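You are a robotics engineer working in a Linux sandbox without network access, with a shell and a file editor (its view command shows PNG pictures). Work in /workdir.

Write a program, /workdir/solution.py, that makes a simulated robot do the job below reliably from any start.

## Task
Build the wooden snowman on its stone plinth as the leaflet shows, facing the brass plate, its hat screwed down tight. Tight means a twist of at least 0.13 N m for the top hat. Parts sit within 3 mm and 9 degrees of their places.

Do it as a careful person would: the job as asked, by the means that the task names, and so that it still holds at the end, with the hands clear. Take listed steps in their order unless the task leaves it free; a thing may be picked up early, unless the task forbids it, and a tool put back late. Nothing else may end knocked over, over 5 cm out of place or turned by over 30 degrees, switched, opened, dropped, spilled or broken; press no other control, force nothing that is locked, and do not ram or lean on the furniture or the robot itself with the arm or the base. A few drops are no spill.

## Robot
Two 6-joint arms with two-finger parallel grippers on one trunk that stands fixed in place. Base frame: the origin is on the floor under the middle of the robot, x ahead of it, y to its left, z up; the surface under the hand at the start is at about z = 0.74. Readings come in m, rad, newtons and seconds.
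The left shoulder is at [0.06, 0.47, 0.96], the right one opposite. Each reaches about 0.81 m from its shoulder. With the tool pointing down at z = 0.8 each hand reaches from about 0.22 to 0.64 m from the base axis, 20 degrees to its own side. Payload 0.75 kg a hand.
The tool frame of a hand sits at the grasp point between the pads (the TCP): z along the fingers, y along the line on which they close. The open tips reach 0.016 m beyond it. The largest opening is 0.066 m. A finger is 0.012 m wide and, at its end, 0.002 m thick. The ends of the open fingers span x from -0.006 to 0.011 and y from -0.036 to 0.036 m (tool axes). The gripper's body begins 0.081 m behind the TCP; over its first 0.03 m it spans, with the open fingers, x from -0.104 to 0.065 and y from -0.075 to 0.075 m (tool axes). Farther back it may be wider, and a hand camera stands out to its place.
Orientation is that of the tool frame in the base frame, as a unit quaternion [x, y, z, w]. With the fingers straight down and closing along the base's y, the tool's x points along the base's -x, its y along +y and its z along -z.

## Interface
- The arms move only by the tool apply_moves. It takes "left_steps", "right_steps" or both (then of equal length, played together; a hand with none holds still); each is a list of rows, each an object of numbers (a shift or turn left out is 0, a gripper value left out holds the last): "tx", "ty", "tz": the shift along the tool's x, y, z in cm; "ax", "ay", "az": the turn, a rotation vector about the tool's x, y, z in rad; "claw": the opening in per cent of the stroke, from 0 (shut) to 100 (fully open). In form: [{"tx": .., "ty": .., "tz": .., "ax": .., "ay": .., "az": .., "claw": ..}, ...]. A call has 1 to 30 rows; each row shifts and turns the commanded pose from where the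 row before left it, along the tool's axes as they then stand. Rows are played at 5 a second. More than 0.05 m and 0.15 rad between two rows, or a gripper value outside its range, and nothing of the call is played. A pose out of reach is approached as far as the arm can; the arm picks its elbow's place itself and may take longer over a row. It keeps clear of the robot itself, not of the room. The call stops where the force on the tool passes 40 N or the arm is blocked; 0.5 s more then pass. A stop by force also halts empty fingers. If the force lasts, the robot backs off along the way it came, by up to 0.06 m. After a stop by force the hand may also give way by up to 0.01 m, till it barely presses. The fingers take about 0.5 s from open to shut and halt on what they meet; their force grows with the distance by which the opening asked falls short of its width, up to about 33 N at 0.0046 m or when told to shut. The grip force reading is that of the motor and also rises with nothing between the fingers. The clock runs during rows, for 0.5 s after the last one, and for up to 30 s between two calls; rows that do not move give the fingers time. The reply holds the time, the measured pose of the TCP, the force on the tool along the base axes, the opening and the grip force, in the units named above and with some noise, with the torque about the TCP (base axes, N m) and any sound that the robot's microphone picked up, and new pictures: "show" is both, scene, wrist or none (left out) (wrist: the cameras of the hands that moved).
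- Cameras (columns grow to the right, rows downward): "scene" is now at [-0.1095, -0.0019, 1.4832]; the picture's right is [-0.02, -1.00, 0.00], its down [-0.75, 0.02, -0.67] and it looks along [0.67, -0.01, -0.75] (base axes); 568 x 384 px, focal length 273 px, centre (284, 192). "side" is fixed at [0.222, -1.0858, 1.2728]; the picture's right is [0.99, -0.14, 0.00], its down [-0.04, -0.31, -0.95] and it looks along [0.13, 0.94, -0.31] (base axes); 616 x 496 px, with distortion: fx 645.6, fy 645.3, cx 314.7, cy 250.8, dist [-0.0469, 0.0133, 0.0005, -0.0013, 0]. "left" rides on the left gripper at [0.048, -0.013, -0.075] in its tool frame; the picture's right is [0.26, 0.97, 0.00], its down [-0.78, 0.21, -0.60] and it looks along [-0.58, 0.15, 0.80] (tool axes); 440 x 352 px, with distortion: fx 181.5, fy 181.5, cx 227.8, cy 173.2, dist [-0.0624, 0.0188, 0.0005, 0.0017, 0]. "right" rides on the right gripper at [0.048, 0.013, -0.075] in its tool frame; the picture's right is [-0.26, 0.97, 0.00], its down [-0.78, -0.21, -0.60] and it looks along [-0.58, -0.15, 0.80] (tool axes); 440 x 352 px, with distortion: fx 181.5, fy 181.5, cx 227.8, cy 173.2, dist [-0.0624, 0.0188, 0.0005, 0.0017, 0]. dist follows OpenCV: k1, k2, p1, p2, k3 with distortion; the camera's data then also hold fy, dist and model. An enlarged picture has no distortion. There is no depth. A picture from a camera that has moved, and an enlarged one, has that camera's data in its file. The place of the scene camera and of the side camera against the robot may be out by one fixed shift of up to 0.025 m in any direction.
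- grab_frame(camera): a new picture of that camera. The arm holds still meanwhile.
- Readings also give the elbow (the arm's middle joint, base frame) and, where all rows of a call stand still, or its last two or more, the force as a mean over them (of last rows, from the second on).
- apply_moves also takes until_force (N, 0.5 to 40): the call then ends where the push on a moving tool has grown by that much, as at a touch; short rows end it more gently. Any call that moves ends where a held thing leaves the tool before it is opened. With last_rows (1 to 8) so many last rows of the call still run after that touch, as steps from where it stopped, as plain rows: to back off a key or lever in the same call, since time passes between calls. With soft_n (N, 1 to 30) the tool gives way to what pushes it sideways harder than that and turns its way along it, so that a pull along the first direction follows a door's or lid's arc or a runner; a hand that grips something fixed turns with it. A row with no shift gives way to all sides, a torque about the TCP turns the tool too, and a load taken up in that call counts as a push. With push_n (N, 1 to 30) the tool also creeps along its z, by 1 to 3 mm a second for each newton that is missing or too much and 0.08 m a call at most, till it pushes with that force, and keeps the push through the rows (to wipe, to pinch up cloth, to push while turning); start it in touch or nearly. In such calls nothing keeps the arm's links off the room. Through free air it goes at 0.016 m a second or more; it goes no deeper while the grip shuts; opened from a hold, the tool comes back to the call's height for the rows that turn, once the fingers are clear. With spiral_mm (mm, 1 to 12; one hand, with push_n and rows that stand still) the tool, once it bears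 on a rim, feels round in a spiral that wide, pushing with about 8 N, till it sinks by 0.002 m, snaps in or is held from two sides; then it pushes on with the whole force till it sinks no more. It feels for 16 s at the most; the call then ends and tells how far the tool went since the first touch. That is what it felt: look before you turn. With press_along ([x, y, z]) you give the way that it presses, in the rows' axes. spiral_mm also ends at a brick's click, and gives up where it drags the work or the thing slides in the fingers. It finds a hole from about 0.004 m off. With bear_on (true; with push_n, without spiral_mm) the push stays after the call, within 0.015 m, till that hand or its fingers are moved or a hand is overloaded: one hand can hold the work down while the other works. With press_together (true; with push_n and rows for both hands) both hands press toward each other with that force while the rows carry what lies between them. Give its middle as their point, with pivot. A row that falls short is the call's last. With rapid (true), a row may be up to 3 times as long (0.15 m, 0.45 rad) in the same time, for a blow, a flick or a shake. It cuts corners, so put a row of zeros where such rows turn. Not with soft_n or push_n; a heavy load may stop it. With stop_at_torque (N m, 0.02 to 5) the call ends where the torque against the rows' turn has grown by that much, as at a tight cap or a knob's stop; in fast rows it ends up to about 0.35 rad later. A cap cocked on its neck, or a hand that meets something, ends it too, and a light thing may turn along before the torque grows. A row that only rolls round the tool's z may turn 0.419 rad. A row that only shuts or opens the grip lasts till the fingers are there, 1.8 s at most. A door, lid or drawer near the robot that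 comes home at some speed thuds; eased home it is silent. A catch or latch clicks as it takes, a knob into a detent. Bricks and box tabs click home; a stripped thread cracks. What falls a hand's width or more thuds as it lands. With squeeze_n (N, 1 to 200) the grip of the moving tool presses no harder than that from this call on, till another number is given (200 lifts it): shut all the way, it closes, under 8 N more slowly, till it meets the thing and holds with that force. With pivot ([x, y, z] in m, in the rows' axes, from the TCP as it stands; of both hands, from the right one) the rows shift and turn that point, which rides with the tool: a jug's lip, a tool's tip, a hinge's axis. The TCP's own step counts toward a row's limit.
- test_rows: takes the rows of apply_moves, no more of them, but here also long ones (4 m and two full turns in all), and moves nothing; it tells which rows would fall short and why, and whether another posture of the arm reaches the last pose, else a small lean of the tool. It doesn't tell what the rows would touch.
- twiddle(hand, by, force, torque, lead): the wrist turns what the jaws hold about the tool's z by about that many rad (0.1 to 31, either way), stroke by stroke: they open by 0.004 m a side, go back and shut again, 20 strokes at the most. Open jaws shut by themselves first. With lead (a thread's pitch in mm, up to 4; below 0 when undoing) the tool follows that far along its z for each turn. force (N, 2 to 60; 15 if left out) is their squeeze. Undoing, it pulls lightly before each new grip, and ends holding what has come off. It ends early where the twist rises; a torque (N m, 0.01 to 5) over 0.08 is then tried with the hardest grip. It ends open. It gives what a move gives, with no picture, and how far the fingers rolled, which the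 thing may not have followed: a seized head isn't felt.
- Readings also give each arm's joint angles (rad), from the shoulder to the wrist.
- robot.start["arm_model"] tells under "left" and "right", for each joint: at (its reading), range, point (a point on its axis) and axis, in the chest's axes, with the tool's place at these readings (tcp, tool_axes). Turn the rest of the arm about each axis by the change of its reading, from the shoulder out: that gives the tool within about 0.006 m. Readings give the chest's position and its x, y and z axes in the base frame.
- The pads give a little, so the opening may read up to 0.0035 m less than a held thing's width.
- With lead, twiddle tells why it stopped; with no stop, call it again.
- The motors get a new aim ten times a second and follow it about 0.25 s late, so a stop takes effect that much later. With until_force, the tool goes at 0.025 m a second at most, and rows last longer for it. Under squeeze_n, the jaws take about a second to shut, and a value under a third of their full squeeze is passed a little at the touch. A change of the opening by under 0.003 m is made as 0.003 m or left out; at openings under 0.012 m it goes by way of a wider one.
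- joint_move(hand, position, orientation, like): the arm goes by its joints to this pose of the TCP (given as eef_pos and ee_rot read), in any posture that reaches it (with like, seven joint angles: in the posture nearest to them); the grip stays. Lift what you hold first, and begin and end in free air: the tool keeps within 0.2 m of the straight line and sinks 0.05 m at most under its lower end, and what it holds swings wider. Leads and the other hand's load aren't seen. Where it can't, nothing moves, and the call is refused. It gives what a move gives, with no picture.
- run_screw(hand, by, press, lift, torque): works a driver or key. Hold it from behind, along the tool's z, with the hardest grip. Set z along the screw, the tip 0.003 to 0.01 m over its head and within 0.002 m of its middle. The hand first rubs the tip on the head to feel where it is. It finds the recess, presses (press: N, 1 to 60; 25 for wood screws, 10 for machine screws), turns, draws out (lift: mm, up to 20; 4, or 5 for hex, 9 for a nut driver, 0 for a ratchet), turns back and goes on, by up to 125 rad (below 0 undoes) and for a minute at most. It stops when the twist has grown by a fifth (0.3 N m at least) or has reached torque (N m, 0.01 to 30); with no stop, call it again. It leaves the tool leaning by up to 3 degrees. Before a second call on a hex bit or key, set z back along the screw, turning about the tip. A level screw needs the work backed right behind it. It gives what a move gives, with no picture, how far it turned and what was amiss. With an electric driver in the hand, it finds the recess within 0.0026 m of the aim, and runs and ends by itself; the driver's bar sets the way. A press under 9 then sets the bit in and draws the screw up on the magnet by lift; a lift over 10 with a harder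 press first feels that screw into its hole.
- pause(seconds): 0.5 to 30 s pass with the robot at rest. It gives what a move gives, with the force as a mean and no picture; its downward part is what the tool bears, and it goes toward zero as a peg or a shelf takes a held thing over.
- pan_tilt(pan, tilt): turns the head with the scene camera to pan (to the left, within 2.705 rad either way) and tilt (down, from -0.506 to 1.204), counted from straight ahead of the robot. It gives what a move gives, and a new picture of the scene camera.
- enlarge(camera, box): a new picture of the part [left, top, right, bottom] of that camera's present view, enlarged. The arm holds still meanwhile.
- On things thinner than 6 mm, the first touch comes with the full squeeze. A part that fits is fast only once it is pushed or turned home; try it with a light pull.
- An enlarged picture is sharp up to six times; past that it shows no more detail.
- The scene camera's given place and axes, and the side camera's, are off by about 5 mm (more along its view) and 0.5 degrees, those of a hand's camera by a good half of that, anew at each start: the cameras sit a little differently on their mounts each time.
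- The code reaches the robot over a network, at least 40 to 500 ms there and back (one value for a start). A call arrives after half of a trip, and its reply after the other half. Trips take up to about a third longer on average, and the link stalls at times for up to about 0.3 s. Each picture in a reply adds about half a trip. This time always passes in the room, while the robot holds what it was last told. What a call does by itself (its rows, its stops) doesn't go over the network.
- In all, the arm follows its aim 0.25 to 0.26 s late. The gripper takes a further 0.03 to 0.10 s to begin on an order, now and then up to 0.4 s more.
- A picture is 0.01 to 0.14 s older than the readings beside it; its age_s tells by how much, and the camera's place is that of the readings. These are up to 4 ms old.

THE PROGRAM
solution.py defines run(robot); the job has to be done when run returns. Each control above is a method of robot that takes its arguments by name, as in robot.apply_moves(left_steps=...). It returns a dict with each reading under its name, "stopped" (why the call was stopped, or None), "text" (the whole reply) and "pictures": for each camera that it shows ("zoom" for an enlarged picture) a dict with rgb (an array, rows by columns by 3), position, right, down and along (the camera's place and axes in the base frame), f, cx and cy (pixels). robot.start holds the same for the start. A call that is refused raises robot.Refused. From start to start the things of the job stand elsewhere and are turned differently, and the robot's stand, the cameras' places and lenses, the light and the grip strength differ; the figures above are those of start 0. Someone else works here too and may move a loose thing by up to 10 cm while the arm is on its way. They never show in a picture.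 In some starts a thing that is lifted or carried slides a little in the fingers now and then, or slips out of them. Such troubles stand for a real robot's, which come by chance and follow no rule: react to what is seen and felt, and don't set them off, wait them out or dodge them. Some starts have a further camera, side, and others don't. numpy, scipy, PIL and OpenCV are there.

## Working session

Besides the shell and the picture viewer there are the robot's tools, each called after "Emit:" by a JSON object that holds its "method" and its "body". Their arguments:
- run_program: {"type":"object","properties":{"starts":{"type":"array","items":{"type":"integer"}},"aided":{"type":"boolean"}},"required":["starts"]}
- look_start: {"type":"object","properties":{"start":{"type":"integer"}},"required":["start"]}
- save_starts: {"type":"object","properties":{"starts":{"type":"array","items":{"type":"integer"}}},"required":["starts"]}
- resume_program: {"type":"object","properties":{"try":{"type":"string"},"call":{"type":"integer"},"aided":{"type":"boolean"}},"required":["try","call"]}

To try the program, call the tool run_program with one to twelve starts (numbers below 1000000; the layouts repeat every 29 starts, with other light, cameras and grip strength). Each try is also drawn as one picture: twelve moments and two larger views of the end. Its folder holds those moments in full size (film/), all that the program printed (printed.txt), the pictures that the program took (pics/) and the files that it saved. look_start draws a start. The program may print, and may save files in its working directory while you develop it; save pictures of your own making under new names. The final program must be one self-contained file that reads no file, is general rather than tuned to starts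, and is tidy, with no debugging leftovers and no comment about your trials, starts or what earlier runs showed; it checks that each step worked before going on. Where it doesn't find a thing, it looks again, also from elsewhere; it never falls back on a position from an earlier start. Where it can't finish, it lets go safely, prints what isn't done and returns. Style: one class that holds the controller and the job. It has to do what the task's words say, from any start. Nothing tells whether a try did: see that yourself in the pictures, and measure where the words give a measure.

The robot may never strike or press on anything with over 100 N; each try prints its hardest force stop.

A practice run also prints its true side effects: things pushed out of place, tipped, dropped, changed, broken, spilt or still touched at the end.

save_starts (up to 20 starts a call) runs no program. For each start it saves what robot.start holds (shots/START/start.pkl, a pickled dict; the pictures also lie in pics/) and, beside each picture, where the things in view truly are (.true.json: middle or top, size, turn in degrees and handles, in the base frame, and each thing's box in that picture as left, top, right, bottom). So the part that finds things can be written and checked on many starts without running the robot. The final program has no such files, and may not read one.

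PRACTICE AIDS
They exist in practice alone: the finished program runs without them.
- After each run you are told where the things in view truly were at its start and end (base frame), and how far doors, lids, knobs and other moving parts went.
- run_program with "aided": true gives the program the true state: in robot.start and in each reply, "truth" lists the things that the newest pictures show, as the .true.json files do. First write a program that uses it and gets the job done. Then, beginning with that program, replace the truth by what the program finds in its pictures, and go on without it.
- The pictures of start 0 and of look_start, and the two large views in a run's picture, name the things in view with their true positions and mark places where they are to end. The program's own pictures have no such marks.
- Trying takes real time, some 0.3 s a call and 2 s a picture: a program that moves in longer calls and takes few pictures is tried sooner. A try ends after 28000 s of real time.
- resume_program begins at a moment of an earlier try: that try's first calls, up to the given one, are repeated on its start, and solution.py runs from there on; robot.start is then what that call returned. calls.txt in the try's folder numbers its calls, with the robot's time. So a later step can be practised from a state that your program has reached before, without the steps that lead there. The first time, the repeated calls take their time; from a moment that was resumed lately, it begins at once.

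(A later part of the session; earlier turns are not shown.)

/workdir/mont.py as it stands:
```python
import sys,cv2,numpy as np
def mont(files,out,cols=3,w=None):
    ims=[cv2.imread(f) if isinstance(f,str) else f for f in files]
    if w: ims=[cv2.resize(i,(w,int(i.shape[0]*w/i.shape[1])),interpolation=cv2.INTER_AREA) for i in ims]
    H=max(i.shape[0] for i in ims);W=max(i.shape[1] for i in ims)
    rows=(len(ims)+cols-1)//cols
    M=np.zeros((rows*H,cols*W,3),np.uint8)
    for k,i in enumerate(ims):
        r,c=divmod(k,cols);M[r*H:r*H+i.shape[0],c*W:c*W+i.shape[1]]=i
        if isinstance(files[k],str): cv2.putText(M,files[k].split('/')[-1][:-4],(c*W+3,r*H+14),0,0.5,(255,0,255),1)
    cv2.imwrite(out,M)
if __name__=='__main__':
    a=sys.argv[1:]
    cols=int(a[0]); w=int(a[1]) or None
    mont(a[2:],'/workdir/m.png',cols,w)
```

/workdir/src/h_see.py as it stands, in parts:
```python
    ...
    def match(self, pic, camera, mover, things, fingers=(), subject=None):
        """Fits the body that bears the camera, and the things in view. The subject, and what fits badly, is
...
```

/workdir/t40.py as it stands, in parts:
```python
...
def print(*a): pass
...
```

View /workdir/m.png

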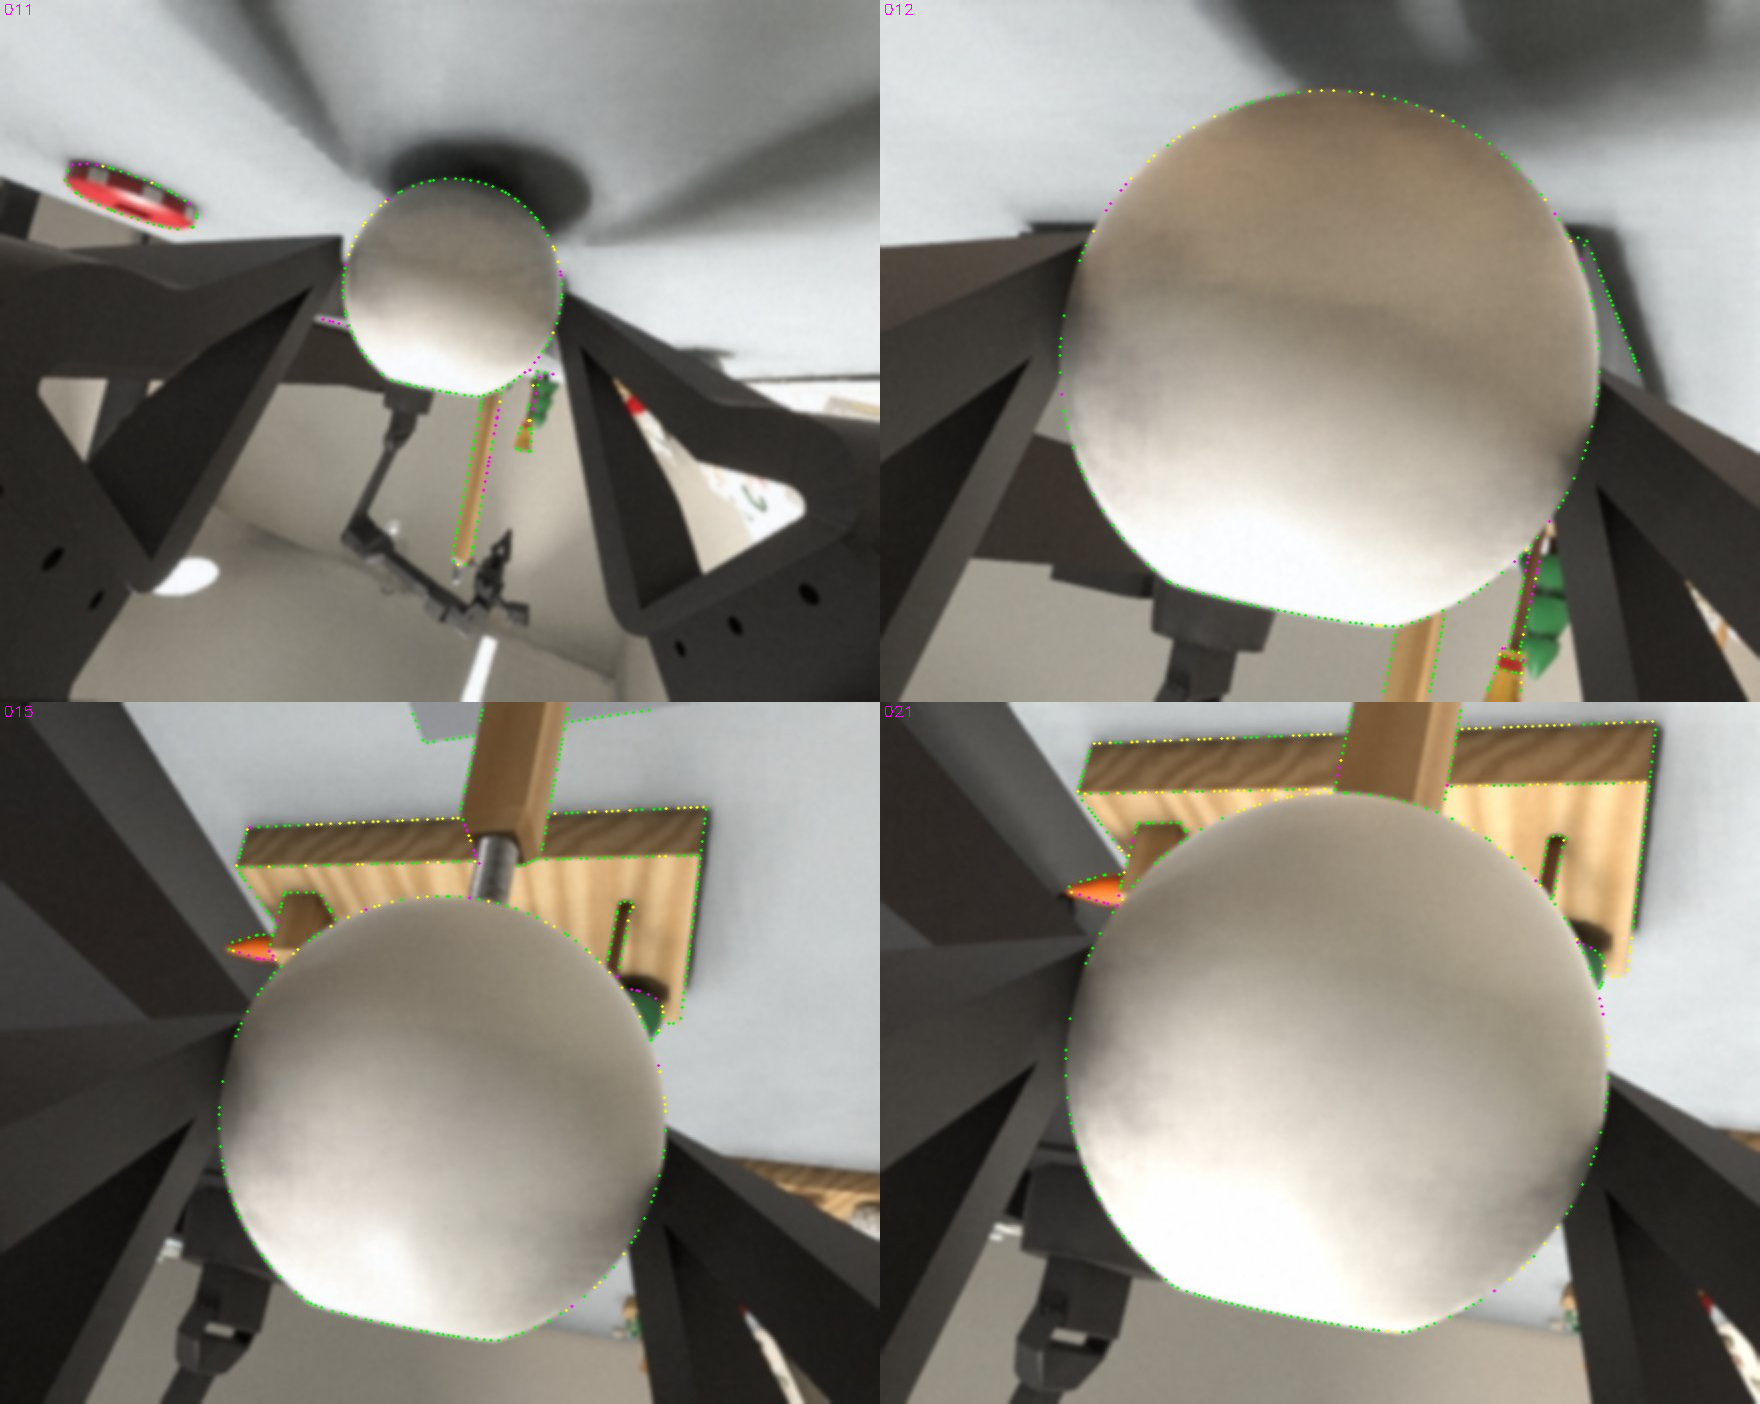

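```bash
cd /workdir && grep -v -e '^   joints' runs/039_start34/log.txt | awk '/===== hat/{p=1} p' | grep -v -e '^  \[' -e '   twist' | cut -c1-150 | head -90; grep -n -A12 'Not done\|confirm' runs/039_start34/log.txt | head; tail -32 runs/039_start34/log.txt | grep -v '   joints' | cut -c1-150
```

```text
===== hat c 612 t 
inspect hat [ 0.    0.   -0.   -1.39  0.38  0.  ] 5.03972222329172
PLAN hat 0.4566326530612245 left 10.000000000000012 0.0305
approach [ 0.49  0.33  0.13  1.52  0.33 -3.29]
take off 1 [ 0.05  0.18 -0.12] [-0.51  0.44 -0.79]
width 0.0285 0.0305
in hand [-0.89  0.68  0.    0.69 -1.19 -0.15] 0.0285
PLACE 0 7 0.37500000000000006
steer 18.5 [-0.91 -0.13 -0.26  0.53 -0.56 20.97] [0. 0.] -82.2
steer 17.5 [-0.02 -0.23 -0.19  0.79  0.27 17.43] [0. 0.] -82.1
steer 17.0 [-0.07  0.02 -0.03 -0.11 -0.07 16.99] [0. 0.] -82.1
steer 14.2 [-0.34 -0.14 -0.1   0.34 -0.46 14.52] [0. 0.] -82.0
steer 11.7 [ 0.09  0.16  0.2   0.34  0.32 10.54] [0. 0.] -82.0
Starting afresh: the plinth is not where it was.

PLACE 0 7 0.37505173497092414
steer 18.5 [-0.86 -0.05  0.23  0.53 -0.02 18.36] [0. 0.] -81.5
steer 17.5 [-0.4  -0.06 -0.04  0.97 -0.3  16.38] [0. 0.] -81.5
steer 17.0 [ 0.22 -0.14 -0.02  0.44 -0.03 16.6 ] [0. 0.] -81.5
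steer 13.8 [-0.17  0.04 -0.12 -0.64 -0.69 14.46] [0. 0.] -81.5
steer 11.7 [ 0.12  0.19  0.15 -0.38 -0.93 13.86] [0. 0.] -81.5
MEND []
steer 18.5 [ 0.17  0.08 -0.01 -0.23  0.28 18.08] [0. 0.] -81.5
steer 17.5 [-0.07 -0.05  0.01  0.06 -0.33 18.42] [0. 0.] -81.5
steer 15.6 [ 0.13  0.12 -0.2  -0.74  0.62 13.37] [0. 0.] -81.5
steer 10.6 [ 0.02 -0.05 -0.31 -0.07 -0.21 13.14] [0. 0.] -81.5
steer 7.8 [ 0.26  0.01 -0.26  0.24 -0.06  9.76] [0. 0.] -81.5
      refind hat 26.3 27.5 [ 0.24 -0.01 -0.01  0.28 -0.29] False
steer 3.5 [-0.32  0.13  0.33  0.03  0.51  5.75] [0. 0.] -81.5
      refind hat 25.6 26.8 [ 0.05  0.06 -0.04  0.25 -0.33] False
steer 1.5 [-0.42  0.22 -0.06 -0.01  0.5   5.61] [0. 0.] -81.5
left [-0.18 -0.16 -0.    0.04  0.09  5.  ]
MISFIT hat [-0.18 -0.16 -0.    0.04  0.09  0.5 ]
STROKE 0.6598307418455254 left 0.0 5.497787143782138
approach [-0.01 -0.15  0.12 -0.66  0.32  0.95]
take off 1 [-0.01 -0.1   0.1 ] [-0.72  0.21  0.65]
width 0.0288 0.0305
hat [-0.24 -0.1  -0.    0.02  0.13  5.04]
take off 3 [-0.02  0.05 -0.07] [-0.04 -0.65  0.55]
width 0.0288 0.0305
hat [-0.27 -0.01 -0.   -0.01  0.15  4.75]
take off 3 [ 0.16  0.01 -0.16] [-0.1  -0.55 -0.3 ]
width 0.0288 0.0305
hat [-0.22  0.1  -0.   -0.02  0.15  4.23]
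take off 2 [-0.13  0.12 -0.11] [ 0.59  0.28 -0.27]
width 0.0285 0.0305
hat [-0.21  0.17  0.   -0.01  0.14  3.81]
take off 0 [-0.34 -0.12  0.28] [-0.82  0.46 -0.63]
width 0.0291 0.0305
hat [-0.19  0.21  0.   -0.    0.14  3.03]
take off 0 [-0.36  0.37  0.31] [ 0.19 -0.75 -0.75]
width 0.0285 0.0305
hat [-0.17  0.25  0.    0.01  0.14  2.66]
take off 1 [-0.2  -0.06 -0.11] [-0.5  -0.31  0.09]
width 0.0288 0.0305
hat [-0.13  0.21 -0.    0.03  0.16  2.63]
take off 3 [0.12 0.39 0.46] [ 0.34 -0.88 -1.68]
width 0.0285 0.0305
  REPLY 791 apply_moves time: 1178.0 | left_eef_pos: [0.4158, 0.1432, 0.9482] | left_ee_rot: [0.825, 0.566, -0.003, 0.009] | left_force: [6.8, -0.8, 5
Starting afresh: the left arm was stopped: stopped in row 14 (left hand): the held thing left the tool; the commanded pose is now the measured one.

      refind plinth -68.7 -49.2 [ 0.    0.   -7.57  7.49  0.  ] True
seek plinth [0.91]
MISFIT hat [-0.04  0.14 -0.    0.04  0.17  0.  ]
STROKE 0.9552399283547477 left 0.0 5.497787143782138
approach [ 0.38 -0.09  0.03 -1.53 -7.01  1.26]
take off 3 [-0.07 -0.15 -0.17] [-0.41 -0.02  0.97]
width 0.0291 0.0305
hat [0.02 0.14 0.   0.08 0.21 2.76]
take off 1 [-0.2  -0.2  -0.26] [-0.15  0.07 -0.15]
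width 0.0291 0.0305
hat [0.01 0.1  0.   0.08 0.26 2.23]
take off 3 [-0.1   0.04 -0.  ] [ 0.17  0.83 -1.01]
width 0.0288 0.0305
hat [0.06 0.04 0.   0.07 0.33 1.86]
take off 1 [-0.11 -0.01 -0.05] [ 0.25  0.95 -0.7 ]
width 0.0288 0.0305
hat [ 0.09 -0.01  0.    0.08  0.36  1.7 ]
take off 1 [0.02 0.09 0.16] [-0.   -0.04 -0.91]
width 0.0291 0.0305
   rise 0.4139898538801658
      refind right arm 3.3 26.5 [-2.68 -0.4  -0.05  0.34 -0.23] False
hat [0.18 0.04 0.   0.04 0.32 0.73]
MISFIT hat [0.18 0.04 0.   0.04 0.32 0.73]
===== broom c 875 t 
inspect broom [-0.08 -0.02 -0.01 -0.14  0.12 -0.  ] 4.553057297945591
PLAN broom 0.5615748309863218 left 40.000000000000014 0.013000000000000001
approach [-0.85 -0.25  0.29 -1.37  2.18  0.55]
take off 2 [0.29 0.03 0.13] [ 0.72  0.65 -0.19]
width 0.0139 0.013000000000000001
MISFIT earmuffs [ 0.22 -0.68 -2.43  1.   -0.16  0.53]
===== hat c 1117 t 
MISFIT hat [ 0.83 -0.68 -0.   -0.49  0.06  0.23]
===== tree c 1117 t 
MISFIT tree [ 0.03 -0.21  0.    0.11  0.2   1.08]
===== broom c 1117 t 
MISFIT broom [ 0.2  -0.38  0.    0.04 -0.25  0.36]
MISFIT large ball [ 0.03 -0.07  0.97  0.38 -0.07  0.35]
MISFIT buttoned ball [ 0.27  0.27 -0.07 -0.2  -0.24  0.35]
MISFIT scarf [-0.32  0.28 -1.3   0.31  0.02  0.35]
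MISFIT head [-0.18 -0.61 -0.86 -0.08 -0.02  0.52]
MISFIT nose [ 5.27  3.7  -0.   -1.2   0.54 -0.6 ]
MISFIT left arm [ 0.09  3.    3.1  -0.68 -0.3   0.93]
MISFIT right arm [ 0.11 -3.1   1.8   0.55 -0.24  0.27]
MISFIT earmuffs [ 0.22 -0.68 -2.43  1.   -0.16  0.53]
MISFIT hat [ 0.83 -0.68 -0.   -0.49  0.06  0.23]
MISFIT tree [ 0.03 -0.21  0.    0.11  0.2   1.08]
MISFIT broom [ 0.2  -0.38  0.    0.04 -0.25  0.36]
The snowman is built and its hat is tight.
MISFIT large ball [ 0.03 -0.07  0.97  0.38 -0.07  0.35]
MISFIT buttoned ball [ 0.27  0.27 -0.07 -0.2  -0.24  0.35]
MISFIT scarf [-0.32  0.28 -1.3   0.31  0.02  0.35]
MISFIT head [-0.18 -0.61 -0.86 -0.08 -0.02  0.52]
MISFIT nose [ 5.27  3.7  -0.   -1.2   0.54 -0.6 ]
MISFIT left arm [ 0.09  3.    3.1  -0.68 -0.3   0.93]
MISFIT right arm [ 0.11 -3.1   1.8   0.55 -0.24  0.27]
MISFIT earmuffs [ 0.22 -0.68 -2.43  1.   -0.16  0.53]
MISFIT hat [ 0.83 -0.68 -0.   -0.49  0.06  0.23]
MISFIT tree [ 0.03 -0.21  0.    0.11  0.2   1.08]
MISFIT broom [ 0.2  -0.38  0.    0.04 -0.25  0.36]
END 1605.4144654273987 1120 [] True
```

```bash
cd /workdir && grep -v -e '^   joints' runs/039_start43/log.txt | awk '/===== large/{p=1} /===== buttoned/{exit} p' | grep -v -e '^  \[' -e '^steer' | cut -c1-150 | head -70
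```

```text
===== large ball c 33 t 
inspect large ball [ 0.    0.    2.3  -0.   -0.31  0.  ] 1.4130934316612487
PLAN large ball 2.693600105869567 left 50.00000000000001 0.058
approach [-0.48 -0.24  0.61 -0.35  0.91  0.29]
      refind buttoned ball 2.0 9.2 [ 0.    0.   -7.82  5.81  0.  ] False
take off 1 [ 0.33  0.1  -0.32] [-0.57 -0.99  0.34]
width 0.0548 0.058
      refind large ball 46.1 47.3 [ -2.4  -10.83   0.41  -0.07  -0.22] False
in hand [ -2.32 -10.71   0.25   0.66  -0.55  -0.06] 0.0548
PLACE 0 6 3.1966222113518805
      refind large ball 48.1 48.7 [ 2.63 10.27 -0.36  0.07  0.27] False
      refind plinth 2.0 4.7 [  0.     0.   -15.72  -0.72   0.  ] False
Starting afresh: the large ball is not where it was.

PLACE 0 6 2.014857815260308
      refind large ball 36.6 41.5 [ 0.44  0.14  0.04  0.55 -0.08] False
      refind large ball 47.6 49.5 [-2.76 -9.86 -0.01  0.07  0.01] False
MEND []
      refind plinth 8.2 8.5 [0.   0.   0.86 1.44 0.  ] False
MEND []
      refind plinth 2.8 19.7 [ 0.    0.   -0.8   2.92  0.  ] True
      refind nose -2.5 1.0 [-2.13  1.09  0.26  0.46  0.18] False
      refind plinth 3.0 30.1 [ 0.    0.   -1.17 -3.68  0.  ] False
MEND []
Starting afresh: the large ball does not go in.

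seek large ball [1.0]
inspect large ball [ 0.    0.    1.47 -0.61 -0.17  0.  ] 1.1811868085469086
PLAN large ball 2.5825108564089514 left 50.00000000000001 0.058
approach [ 0.52 -0.33 -0.27  0.4   1.66 -0.45]
take off 1 [-0.08  0.27 -0.25] [ 0.8  -0.05  0.11]
width 0.0546 0.058
      refind large ball 71.8 72.4 [ 1.54  7.75 -0.21  0.04 -0.02] True
in hand [ 1.34  7.85 -0.21 -0.98  0.26 -0.3 ] 0.0546
PLACE 0 18 3.083734581609692
MEND []
MEND []
      refind plinth 9.7 18.7 [ 0.    0.   -1.57 -5.58  0.  ] True
MEND []
Starting afresh: the large ball does not go in.

      refind plinth -45.6 189.1 [0.   0.   1.67 4.84 0.  ] False
seek large ball [1.0]
inspect large ball [ 0.    0.   -0.11 -0.26 -0.42  0.  ] 1.2302853864947492
PLAN large ball 2.582510856408959 left 50.00000000000001 0.058
approach [ 0.58 -0.26 -0.51  1.44 -1.89  1.23]
take off 2 [-0.02 -0.12 -0.11] [ 0.14  0.93 -0.76]
width 0.0548 0.058
in hand [ 0.25 -0.12  0.01 -0.32 -0.25  0.4 ] 0.0548
PLACE 0 12 2.099742669907353
      refind plinth 2.7 6.6 [ 0.    0.   -9.44  1.07  0.  ] False
Starting afresh: the large ball is not where it was.

PLACE 0 12 2.247043344480524
      refind large ball 40.9 44.0 [ 0.26 -0.33  0.35 -0.26 -0.1 ] True
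      refind large ball 55.3 56.5 [-8.94  2.23  0.03 -0.02  0.01] False
MEND []
      refind plinth 11.9 16.6 [ 0.    0.   -2.12 -5.27  0.  ] False
      refind tree 5.4 5.5 [ 0.34  0.25  0.03 -0.09  0.04] False
MEND []
MEND []
Starting afresh: the large ball does not go in.

seek large ball [1.0]
inspect large ball [ 0.    0.    0.15 -0.92 -0.1   0.  ] 1.150378735648737
PLAN large ball 2.582510856408959 left 50.00000000000001 0.058
approach [ 0.48  0.08 -0.4   1.1  -0.35 -0.1 ]
take off 2 [-0.11  0.04  0.16] [ 0.24  0.48 -0.51]
width 0.0548 0.058
in hand [-0.32  0.07  0.06 -0.16 -0.03 -0.18] 0.0548
```

```bash
cd /workdir && grep -v -e '^   joints' runs/039_start43/log.txt | awk '/===== large/{p=1} /===== buttoned/{exit} p' | grep -B7 -A3 'not where it was' | cut -c1-170
```

```text
  [18 c62] block:33/1.00 plinth:21/0.90 largeb:133/0.89 leftar:59/0.86 earmuf:34/0.82 tree:23/0.78 broom:46/0.72 [-0.04 -0.01 -0.03  0.09  0.17 -0.16]
steer 141.0 [ -0.04   0.12   0.03   0.1   -0.23 140.73] [0. 0.] -176.9
  [19 c64] block:38/0.97 plinth:21/0.95 largeb:132/0.90 leftar:63/0.87 earmuf:28/0.86 tree:21/0.71 broom:45/0.71 [ 0.01 -0.01  0.   -0.05 -0.03 -0.11]
steer 137.9 [  0.18   0.19  -0.02   0.46   0.18 138.42] [0. 0.] -176.9
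      refind plinth 2.0 4.7 [  0.     0.   -15.72  -0.72   0.  ] False
  [20 c66] block:53/0.83 plinth:16/0.69 largeb:96/0.07 leftar:38/0.74 righta:44/0.86 earmuf:40/0.40 [-0.    0.01  0.01  0.09  0.06 -0.02]
  [21 c66] block:56/1.00 plinth:18/0.78 leftar:20/1.00 righta:45/0.87 earmuf:15/0.93 broom:18/0.94 [-0.    0.01  0.01  0.09  0.06 -0.02]
Starting afresh: the large ball is not where it was.

  [22 c83] block:341/0.90 leafle:238/0.85 plinth:375/0.96 button:79/0.99 scarf:56/0.89 head:66/0.92 hat:85/0.98 [ 0.03 -0.02  0.    0.19  0.62  0.16]
PLACE 0 6 2.014857815260308
--
  [115 c308] block:41/0.95 plinth:21/0.90 largeb:129/0.87 leftar:63/0.86 earmuf:29/0.83 tree:23/0.70 broom:48/0.71 [-0.   -0.01 -0.02 -0.08  0.09  0.01]
steer 137.5 [ -0.12  -0.09  -0.14  -0.6   -0.57 138.97] [0. 0.] -177.0
  [116 c310] block:38/0.92 plinth:21/0.95 largeb:131/0.89 leftar:67/0.85 earmuf:30/0.90 tree:22/0.73 broom:47/0.72 [ 0.01  0.01 -0.01  0.07  0.02  0.04]
steer 136.2 [ -0.36   0.07  -0.1   -0.55  -0.79 137.08] [0. 0.] -176.9
      refind plinth 2.7 6.6 [ 0.    0.   -9.44  1.07  0.  ] False
  [117 c312] block:61/0.82 plinth:17/0.76 largeb:98/0.14 leftar:42/0.71 righta:46/0.89 earmuf:26/0.50 [-0.   -0.   -0.   -0.07  0.01 -0.02]
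  [118 c312] block:58/1.00 plinth:16/0.81 leftar:14/1.00 righta:46/0.89 earmuf:15/0.80 broom:16/1.00 [-0.   -0.   -0.   -0.07  0.01 -0.02]
Starting afresh: the large ball is not where it was.

  [119 c329] block:342/0.89 leafle:238/0.85 plinth:377/0.95 button:81/0.99 scarf:57/0.89 head:70/0.93 hat:85/0.98 [-0.04 -0.02  0.02 -0.04  0.8  -0.29]
PLACE 0 12 2.247043344480524
--
  [163 c438] block:41/0.95 plinth:22/0.86 largeb:134/0.90 leftar:60/0.85 earmuf:28/0.82 tree:23/0.83 broom:49/0.67 [ 0.    0.02 -0.03  0.1  -0.    0.06]
steer 139.3 [  0.07  -0.18   0.22  -0.07  -0.15 139.66] [0. 0.] -177.0
  [164 c440] block:44/0.93 plinth:22/0.95 largeb:134/0.87 leftar:66/0.86 earmuf:29/0.79 tree:19/0.74 broom:45/0.64 [ 0.02  0.03 -0.    0.13 -0.11  0.03]
steer 136.9 [ -0.01  -0.31  -0.05  -0.36  -0.07 136.48] [0. 0.] -177.0
      refind plinth 2.3 4.8 [  0.     0.   -13.56   0.22   0.  ] True
  [165 c442] block:52/0.83 plinth:15/0.60 largeb:101/0.13 leftar:40/0.62 righta:43/0.86 earmuf:31/0.55 [-0.01 -0.02  0.   -0.27  0.15 -0.03]
  [166 c442] block:50/1.00 plinth:13/0.69 leftar:23/0.91 righta:43/0.86 earmuf:20/0.80 broom:14/1.00 [-0.01 -0.02  0.   -0.27  0.15 -0.03]
Starting afresh: the large ball is not where it was.

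  [167 c459] block:341/0.89 leafle:238/0.85 plinth:376/0.95 button:81/0.99 scarf:57/0.89 head:68/0.94 hat:84/0.98 [ 0.02 -0.02  0.02 -0.01  0.49 -0.21]
PLACE 0 18 1.9440816421771359
```

```bash
cd /workdir && python3 mont.py 2 880 runs/039_start43/ov/{019,020,021,023}.jpg
```

```text
(no output)
```

View /workdir/m.png

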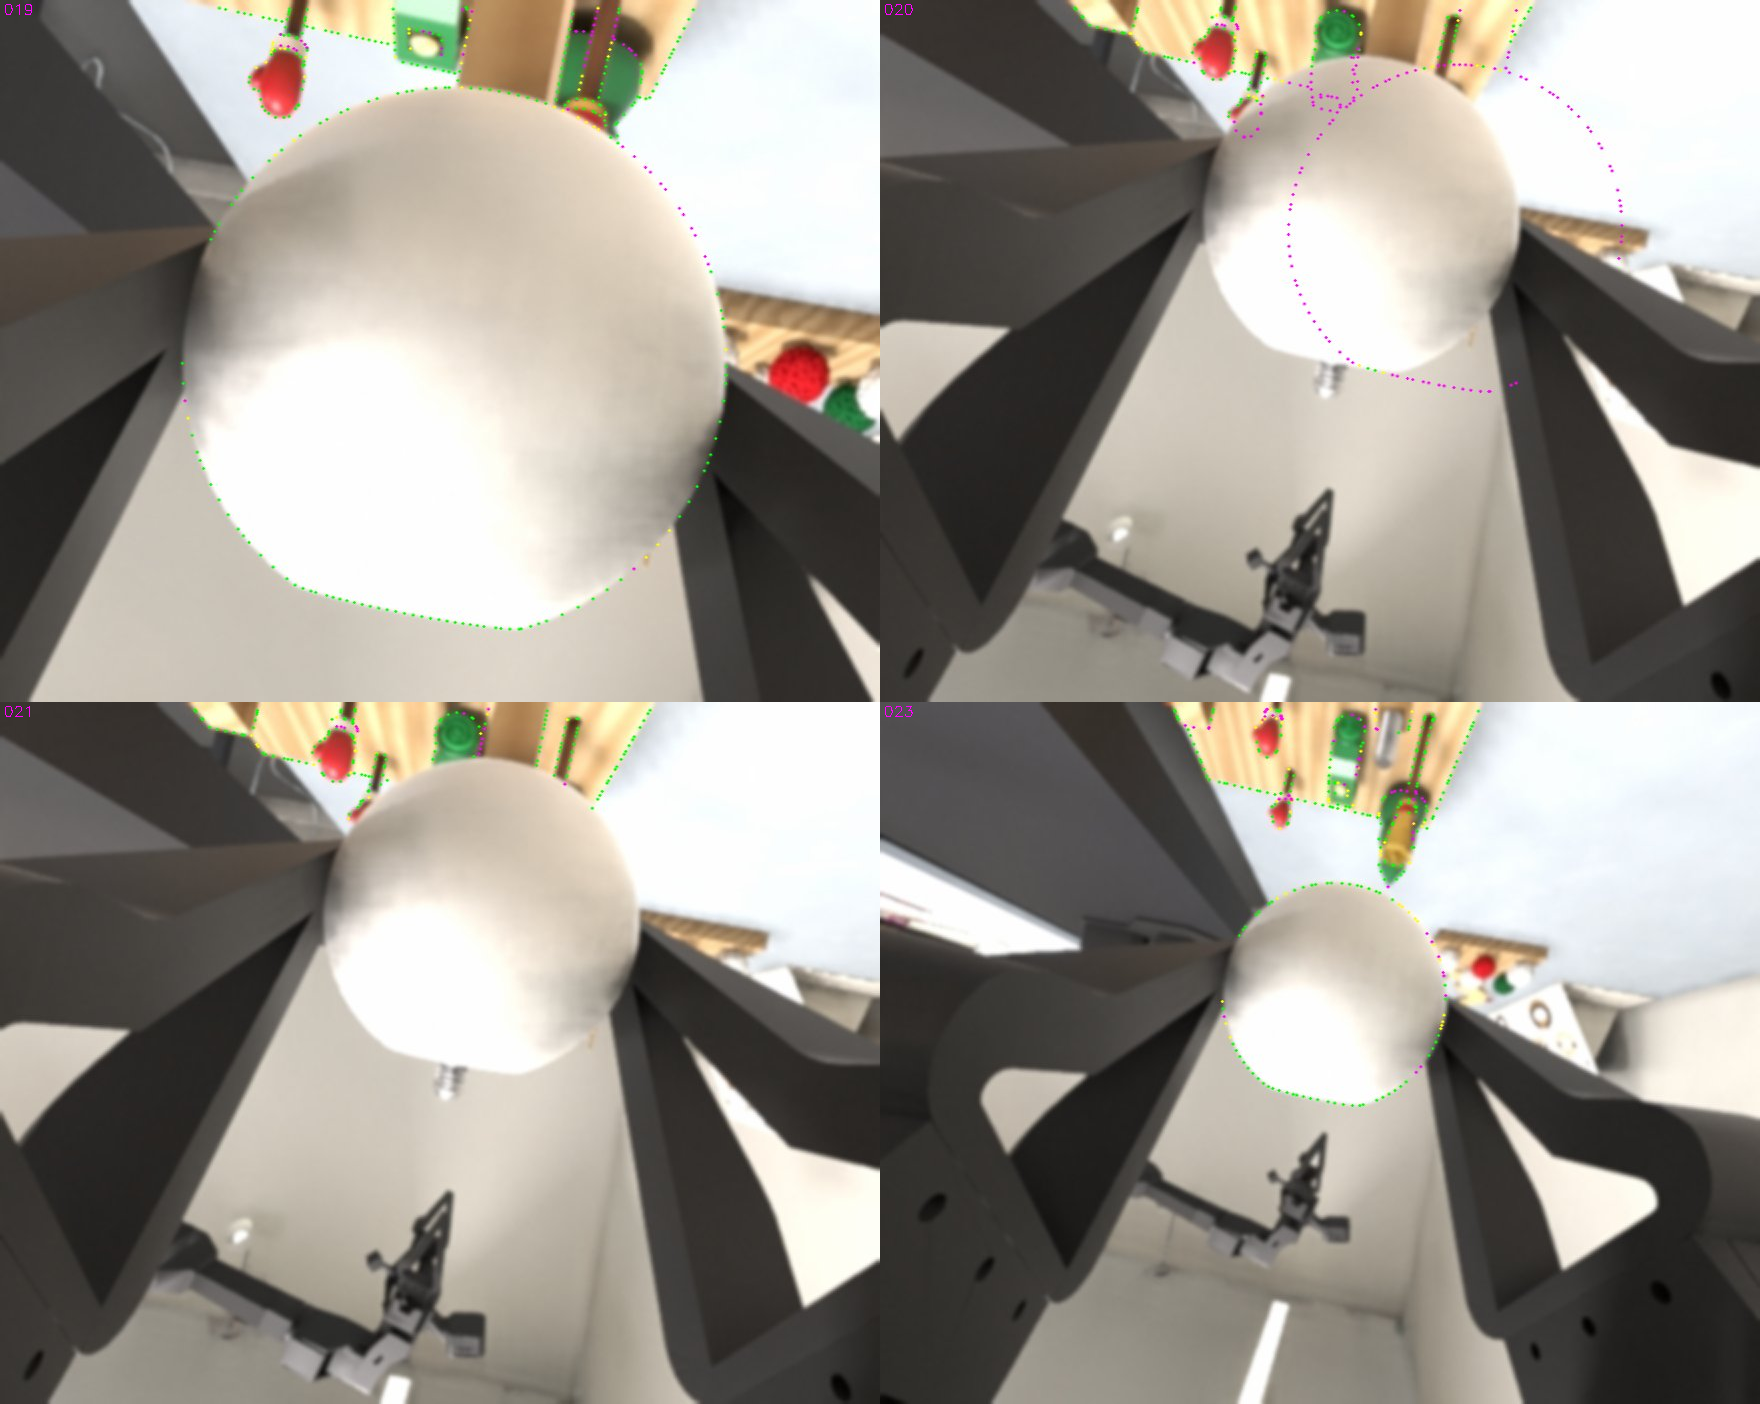

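```bash
cd /workdir && cat > t41.py <<'EOF'
import re,glob,collections,numpy as np,sys
R=collections.defaultdict(list)
for f in sorted(glob.glob('runs/03[689]_*/log.txt')):
    for l in open(f):
        m=re.match(r'      refind (.*?) (-?[\d.]+) (-?[\d.]+) \[(.*)\] (\w+)',l)
        if m:
            v=np.array(m.group(4).split(),float); R[m.group(1)].append((f[5:8]+f[14:16],float(m.group(2)),float(m.group(3)),np.hypot(*v[:2]),np.linalg.norm(v[2:])))
for n,v in R.items():
    v=[x for x in v if x[3]>2 or x[4]>1.]
    print(n,len(R[n]),len(v)); print('   '+' | '.join(f'{x[0][1:]} {x[1]:.0f}>{x[2]:.0f} {x[3]:.0f}d {x[4]:.0f}mm' for x in v[::1+len(v)//28]))
EOF
python3 t41.py
```

```text
large ball 47 24
   3840 9>45 10d 4mm | 3840 40>41 4d 0mm | 3840 49>49 3d 0mm | 3840 33>39 7d 0mm | 3840 47>49 8d 0mm | 3840 3>40 4d 5mm | 3840 56>57 3d 0mm | 3840 36>37 8d 0mm | 3840 30>39 5d 0mm | 3840 46>47 2d 0mm | 3840 44>47 2d 0mm | 3840 4>46 1d 1mm | 3840 12>35 1d 4mm | 3840 50>51 22d 0mm | 3843 50>50 10d 0mm | 3934 69>69 8d 0mm | 3934 47>47 11d 0mm | 3934 76>76 9d 0mm | 3943 46>47 11d 0mm | 3943 48>49 11d 0mm | 3943 48>50 10d 0mm | 3943 72>72 8d 0mm | 3943 55>56 9d 0mm | 3943 61>62 9d 0mm
buttoned ball 14 2
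   3934 -3>-1 0d 7mm | 3943 2>9 0d 10mm
scarf 34 5
   3636 31>54 1d 3mm | 3830 52>57 1d 1mm | 3930 34>39 0d 1mm | 3930 30>36 2d 1mm | 3930 26>35 3d 2mm
nose 53 15
   3641 8>10 2d 1mm | 3832 2>4 1d 1mm | 3843 1>1 10d 4mm | 3843 -1>16 1d 3mm | 3843 17>24 2d 1mm | 3843 -5>18 3d 1mm | 3843 23>28 3d 1mm | 3843 9>9 1d 2mm | 3930 15>24 1d 1mm | 3934 7>9 0d 2mm | 3940 11>12 1d 1mm | 3940 13>18 2d 3mm | 3940 -5>33 4d 8mm | 3940 3>4 0d 1mm | 3943 -2>1 2d 1mm
left arm 50 13
   3636 24>95 0d 1mm | 3636 86>91 2d 2mm | 3636 -12>56 3d 1mm | 3636 -8>49 3d 4mm | 3641 53>74 2d 2mm | 3832 2>70 3d 0mm | 3832 63>72 1d 1mm | 3832 59>68 1d 1mm | 3930 61>64 0d 1mm | 3934 75>84 2d 1mm | 3934 -2>64 3d 1mm | 3943 53>59 2d 2mm | 3943 54>58 1d 1mm
right arm 55 7
   3636 -21>16 6d 1mm | 3641 61>84 2d 1mm | 3832 55>63 2d 1mm | 3934 3>26 3d 0mm | 3934 -23>84 3d 0mm | 3934 52>56 1d 1mm | 3934 -23>85 3d 1mm
earmuffs 44 5
   3636 47>52 2d 1mm | 3636 47>52 2d 1mm | 3636 25>42 3d 2mm | 3640 41>42 0d 1mm | 3832 70>72 2d 1mm
hat 15 8
   3636 30>55 1d 2mm | 3636 2>4 0d 1mm | 3636 1>1 0d 1mm | 3832 9>18 1d 2mm | 3843 4>9 0d 1mm | 3843 4>10 0d 1mm | 3934 3>4 0d 1mm | 3934 5>7 0d 1mm
plinth 20 20
   3636 -51>212 0d 13mm | 3636 -7>4 0d 11mm | 3843 -0>7 0d 3mm | 3843 -10>12 0d 9mm | 3843 -9>11 0d 9mm | 3843 4>47 0d 6mm | 3930 8>15 0d 3mm | 3934 3>5 0d 2mm | 3934 3>5 0d 2mm | 3934 -69>-49 0d 11mm | 3943 2>5 0d 16mm | 3943 8>8 0d 2mm | 3943 3>20 0d 3mm | 3943 3>30 0d 4mm | 3943 10>19 0d 6mm | 3943 -46>189 0d 5mm | 3943 3>7 0d 10mm | 3943 12>17 0d 6mm | 3943 2>5 0d 14mm | 3943 1>9 0d 3mm
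broom 237 146
   3636 64>85 1d 2mm | 3640 75>111 0d 1mm | 3640 62>66 0d 2mm | 3640 97>100 1d 1mm | 3640 95>96 1d 1mm | 3640 31>38 0d 1mm | 3640 23>26 1d 1mm | 3640 30>35 1d 1mm | 3641 70>74 1d 1mm | 3641 58>66 1d 2mm | 3641 40>56 0d 1mm | 3641 41>44 0d 2mm | 3641 -18>12 5d 14mm | 3843 95>97 1d 1mm | 3843 93>96 1d 1mm | 3843 41>44 2d 0mm | 3843 -15>-2 6d 1mm | 3843 -17>-7 6d 2mm | 3843 -6>-1 4d 12mm | 3843 -6>16 5d 15mm | 3930 90>94 1d 1mm | 3940 94>98 1d 1mm | 3940 36>41 0d 4mm | 3940 -2>1 4d 2mm | 3940 -8>-1 17d 2mm
tree 43 5
   3636 -17>26 5d 9mm | 3641 31>34 1d 1mm | 3641 32>34 1d 1mm | 3843 2>13 3d 0mm | 3843 2>13 3d 0mm
head 15 8
   3843 59>68 1d 1mm | 3930 3>3 1d 2mm | 3930 2>3 1d 2mm | 3934 10>12 0d 3mm | 3934 1>3 0d 2mm | 3940 -17>50 5d 7mm | 3940 78>129 4d 0mm | 3943 59>66 1d 1mm
block 5 5
   3843 7>10 0d 5mm | 3843 7>10 0d 5mm | 3843 -5>48 0d 12mm | 3843 -6>49 0d 13mm | 3943 4>6 0d 5mm
```

```bash
cd /workdir && grep -v -e '^   joints' runs/039_start40/log.txt | awk '/===== nose/{p=1} /===== left/{exit} p' | grep -v -e '^  \[' | cut -c1-130 | head -120
```

```text
===== nose c 213 t 
inspect nose [-0.05 -0.05 -0.01  0.05 -0.01  0.41] 2.1962132896715425
PLAN nose 3.815837251393452 right 80.00000000000001 0.012400000000000001
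approach [-0.21  0.19  0.32  1.79 -0.61 -0.67]
take off 1 [-0.08 -0.16  0.01] [0.64 1.   0.14]
width 0.012 0.012400000000000001
      refind nose 32.1 34.8 [-1.21  1.39  0.08 -0.05 -0.31] True
draw 0.004 [-2.87  0.48 -0.21 -0.02  0.15  5.1 ] [ 0.   -0.23 -0.    0.09  0.   -0.07]
in hand [-2.78  0.27 -0.13 -0.29 -0.08 -0.43] 0.0112
PLACE 0 23 0.19041416443420947
steer 14.0 [-0.2   0.28 -0.56 -6.21  6.31 10.32] [0. 0.] 0.3
steer 13.0 [-0.1   0.45 -0.9  -6.63  6.53 11.9 ] [0. 0.] 0.3
steer 12.5 [-0.3   0.22 -0.56 -5.08  5.14 11.16] [0. 0.] 0.4
steer 12.0 [-0.41  0.19 -0.42 -4.24  3.98 11.54] [0. 0.] 0.3
steer 12.0 [-0.4   0.17 -0.4  -2.5   3.13 11.3 ] [0. 0.] 0.3
steer 12.0 [-0.24  0.01 -0.04 -1.32  1.36 11.26] [0. 0.] 0.3
steer 8.5 [ 0.42  1.45  0.18 -5.37  0.96  9.6 ] [0. 0.] 0.2
steer 6.8 [ 0.12  0.14 -0.36 -4.28  0.3   9.72] [0. 0.] 0.8
MEND []
steer 14.0 [-0.33  0.52  0.48  1.16 -3.17 13.89] [0. 0.] 0.6
steer 13.0 [-0.61  0.07 -0.02 -0.78 -1.05 13.01] [0. 0.] 0.7
steer 12.5 [-0.23 -0.43 -0.05  0.95 -0.72 10.27] [0. 0.] 0.8
steer 12.0 [ 0.85  1.25 -0.03 -6.52  4.04 13.22] [0. 0.] 0.8
      refind nose 22.1 22.1 [ 0.05 -0.    0.15  0.11  0.18] False
steer 12.0 [ 0.13 -0.1  -0.17 -0.96  1.86 10.23] [0. 0.] 0.7
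steer 12.0 [-0.03  0.42  0.05 -1.11  0.99 12.05] [0. 0.] 0.5
      refind nose 21.1 21.7 [ 0.15 -0.18  0.56  0.37  0.19] False
steer 9.2 [ 0.09  0.83 -0.16 -3.77 -1.25  9.15] [0. 0.] 0.1
steer 6.3 [-1.48 -1.11 -0.47 -2.67 -3.83  9.84] [0. 0.] 1.0
MEND []
steer 14.0 [ 0.95  0.91 -0.09 -5.53  1.87 11.89] [1.05 0.34] 1.0
steer 13.0 [-1.68 -1.1  -0.24  1.95 -3.95 10.95] [1.05 0.34] 1.1
steer 12.5 [ 0.99  0.76  0.07 -5.27  2.27 11.1 ] [1.05 0.34] 1.1
steer 12.0 [-1.62 -1.11 -0.28  0.46 -1.41  9.98] [1.05 0.34] 1.2
steer 12.0 [-0.52 -0.33  0.08  1.24 -2.05 11.38] [1.05 0.34] 1.3
Starting afresh: the head is not where it was.

PLACE 0 23 0.2037483622830613
steer 14.0 [ 0.1   0.72  0.13  0.81 -0.04 13.62] [0. 0.] 0.8
      refind nose 7.4 7.6 [ 0.12 -0.14  0.5   0.37 -0.28] False
steer 13.0 [ 0.03  0.14 -0.26  0.46  0.94 12.79] [0. 0.] 0.6
      refind nose 10.7 12.5 [ 0.45 -0.74  0.02  0.07 -1.17] True
steer 12.5 [ 0.42 -0.25  0.    0.58  0.23 12.06] [0. 0.] 0.6
      refind nose 16.4 20.5 [ 0.22 -0.36  0.06  0.08 -0.8 ] False
steer 12.0 [ 0.24 -0.5  -0.38  0.03  0.81 10.51] [0. 0.] 0.5
      refind nose 22.2 23.3 [ 0.05 -0.08 -0.01  0.   -0.26] False
steer 12.0 [ 0.15  0.01 -0.04 -0.09 -0.23 11.65] [0. 0.] 0.4
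steer 8.9 [ 0.14  0.27 -0.08 -1.05  0.38  9.85] [0. 0.] 0.2
steer 7.0 [-0.08  0.2   0.05 -1.06 -0.21  9.05] [0. 0.] 0.2
MEND []
steer 14.0 [ 0.1   0.34  0.01  0.14 -0.11 14.56] [0. 0.] -0.6
steer 13.0 [-0.33  0.09 -0.18  0.33  0.16 13.29] [0. 0.] -0.7
steer 10.5 [ 0.15  0.05  0.12  0.01  0.75 10.36] [0. 0.] -0.7
steer 7.6 [ 0.19  0.    0.18 -0.17  0.48  8.94] [0. 0.] -0.6
steer 6.1 [-0.65  1.7   0.18 -0.26  0.1   8.34] [0. 0.] -2.1
steer 3.0 [-0.6   2.08  0.17 -1.74 -0.78  8.38] [0. 0.] -3.5
steer 0.6 [-0.11  1.62  0.15 -3.21 -1.49  8.25] [0. 0.] -4.1
      refind nose 18.7 19.2 [0.01 0.01 0.77 0.5  0.28] False
MEND []
steer 14.0 [ 0.21  0.04  0.05 -0.16 -0.54 14.19] [1.01 0.44] -3.7
steer 13.0 [-0.    0.05 -0.17 -1.74  0.75 14.53] [1.01 0.44] -3.6
steer 12.5 [ 0.03 -0.1  -0.15  0.15  0.61 12.58] [1.01 0.44] -3.5
steer 12.0 [-0.01 -0.11  0.1   1.38 -1.48 11.23] [1.01 0.44] -3.4
steer 12.0 [ 0.18 -0.33  0.09 -0.5   1.36 12.71] [1.01 0.44] -3.2
steer 12.0 [-0.05 -0.02 -0.44 -1.04  2.53 12.64] [1.01 0.44] -3.1
steer 9.8 [ 0.06 -0.02  0.    0.67 -0.55 10.69] [1.01 0.44] -2.9
steer 7.9 [ 0.1   0.06 -0.02 -0.7  -0.6   9.32] [1.01 0.44] -2.7
steer 6.5 [ 0.06  0.38  0.18 -0.43 -0.81  8.23] [1.01 0.44] -2.8
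steer 5.4 [ 0.2  -2.68 -0.71 -2.21 -0.83  5.98] [1.01 0.44] -0.0
steer 3.2 [ 0.15 -0.74 -0.06 -1.25 -1.03  5.24] [1.01 0.44] 1.1
      refind nose 13.3 17.8 [ 2.13 -0.94 -0.09  0.03 -2.61] True
steer -1.0 [ 2.26  0.44  0.21 -0.07  0.03  0.  ] [0. 0.] -0.8
left [ 3.28  0.9   0.29 -0.03  0.18 -3.64]
MISFIT nose [ 3.63  0.52  0.    0.23  1.33 -3.58]
Starting afresh: the nose is not where it was.

MISFIT nose [ 3.65  0.46  0.    0.2   1.31 -3.57]
      refind nose -1.8 1.2 [-0.91 -1.72 -0.36  0.35 -0.13] False
approach [-2.3   0.39  0.07 -0.8  -3.59  0.34]
Starting afresh: the nose is not where it was.

MISFIT nose [ 2.84 -1.65  0.   -0.23  1.64 -3.8 ]
approach [ 0.94 -0.95 -0.19  2.53  3.38  0.44]
take off 2 [ 0.07 -0.04 -0.2 ] [ 0.44 -0.39  0.51]
width 0.0123 0.012400000000000001
      refind nose -5.0 33.4 [ 1.55 -3.83 -0.04 -0.03  7.93] False
steer -1.0 [ 1.32 -2.61  0.23  0.23  0.11  6.49] [0. 0.] -2.6
      refind nose 13.2 27.5 [ 0.38 -0.87  0.71  0.15  0.26] False
steer -2.5 [ 0.46 -0.82 -0.71  0.72  0.15  2.22] [0. 0.] -0.3
      refind nose 25.2 34.2 [ 0.22 -1.02  0.49  0.28 -0.17] False
steer -3.0 [ 0.14 -0.96  0.25  0.53  0.3   1.46] [0. 0.] 1.5
      refind nose 22.1 30.4 [ 0.13 -1.14  0.55  0.22 -0.21] True
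steer -1.0 [ 0.19 -1.4  -0.11  0.56  0.21  2.04] [0. 0.] 3.2
      refind nose 22.5 31.9 [ 0.42 -0.95  0.61  0.16  0.15] False
steer -1.0 [ 0.76 -1.56 -0.27  0.57  0.13  2.3 ] [0. 0.] 4.7
      refind nose 25.1 34.4 [ 0.27 -0.84  0.59 -0.    0.28] False
steer -1.0 [ 0.59 -1.2  -0.16  0.58 -0.02  2.26] [0. 0.] 6.0
Starting afresh: the nose is not where it was.

MISFIT nose [ 1.49  6.27  0.    1.06  1.59 -0.78]
```

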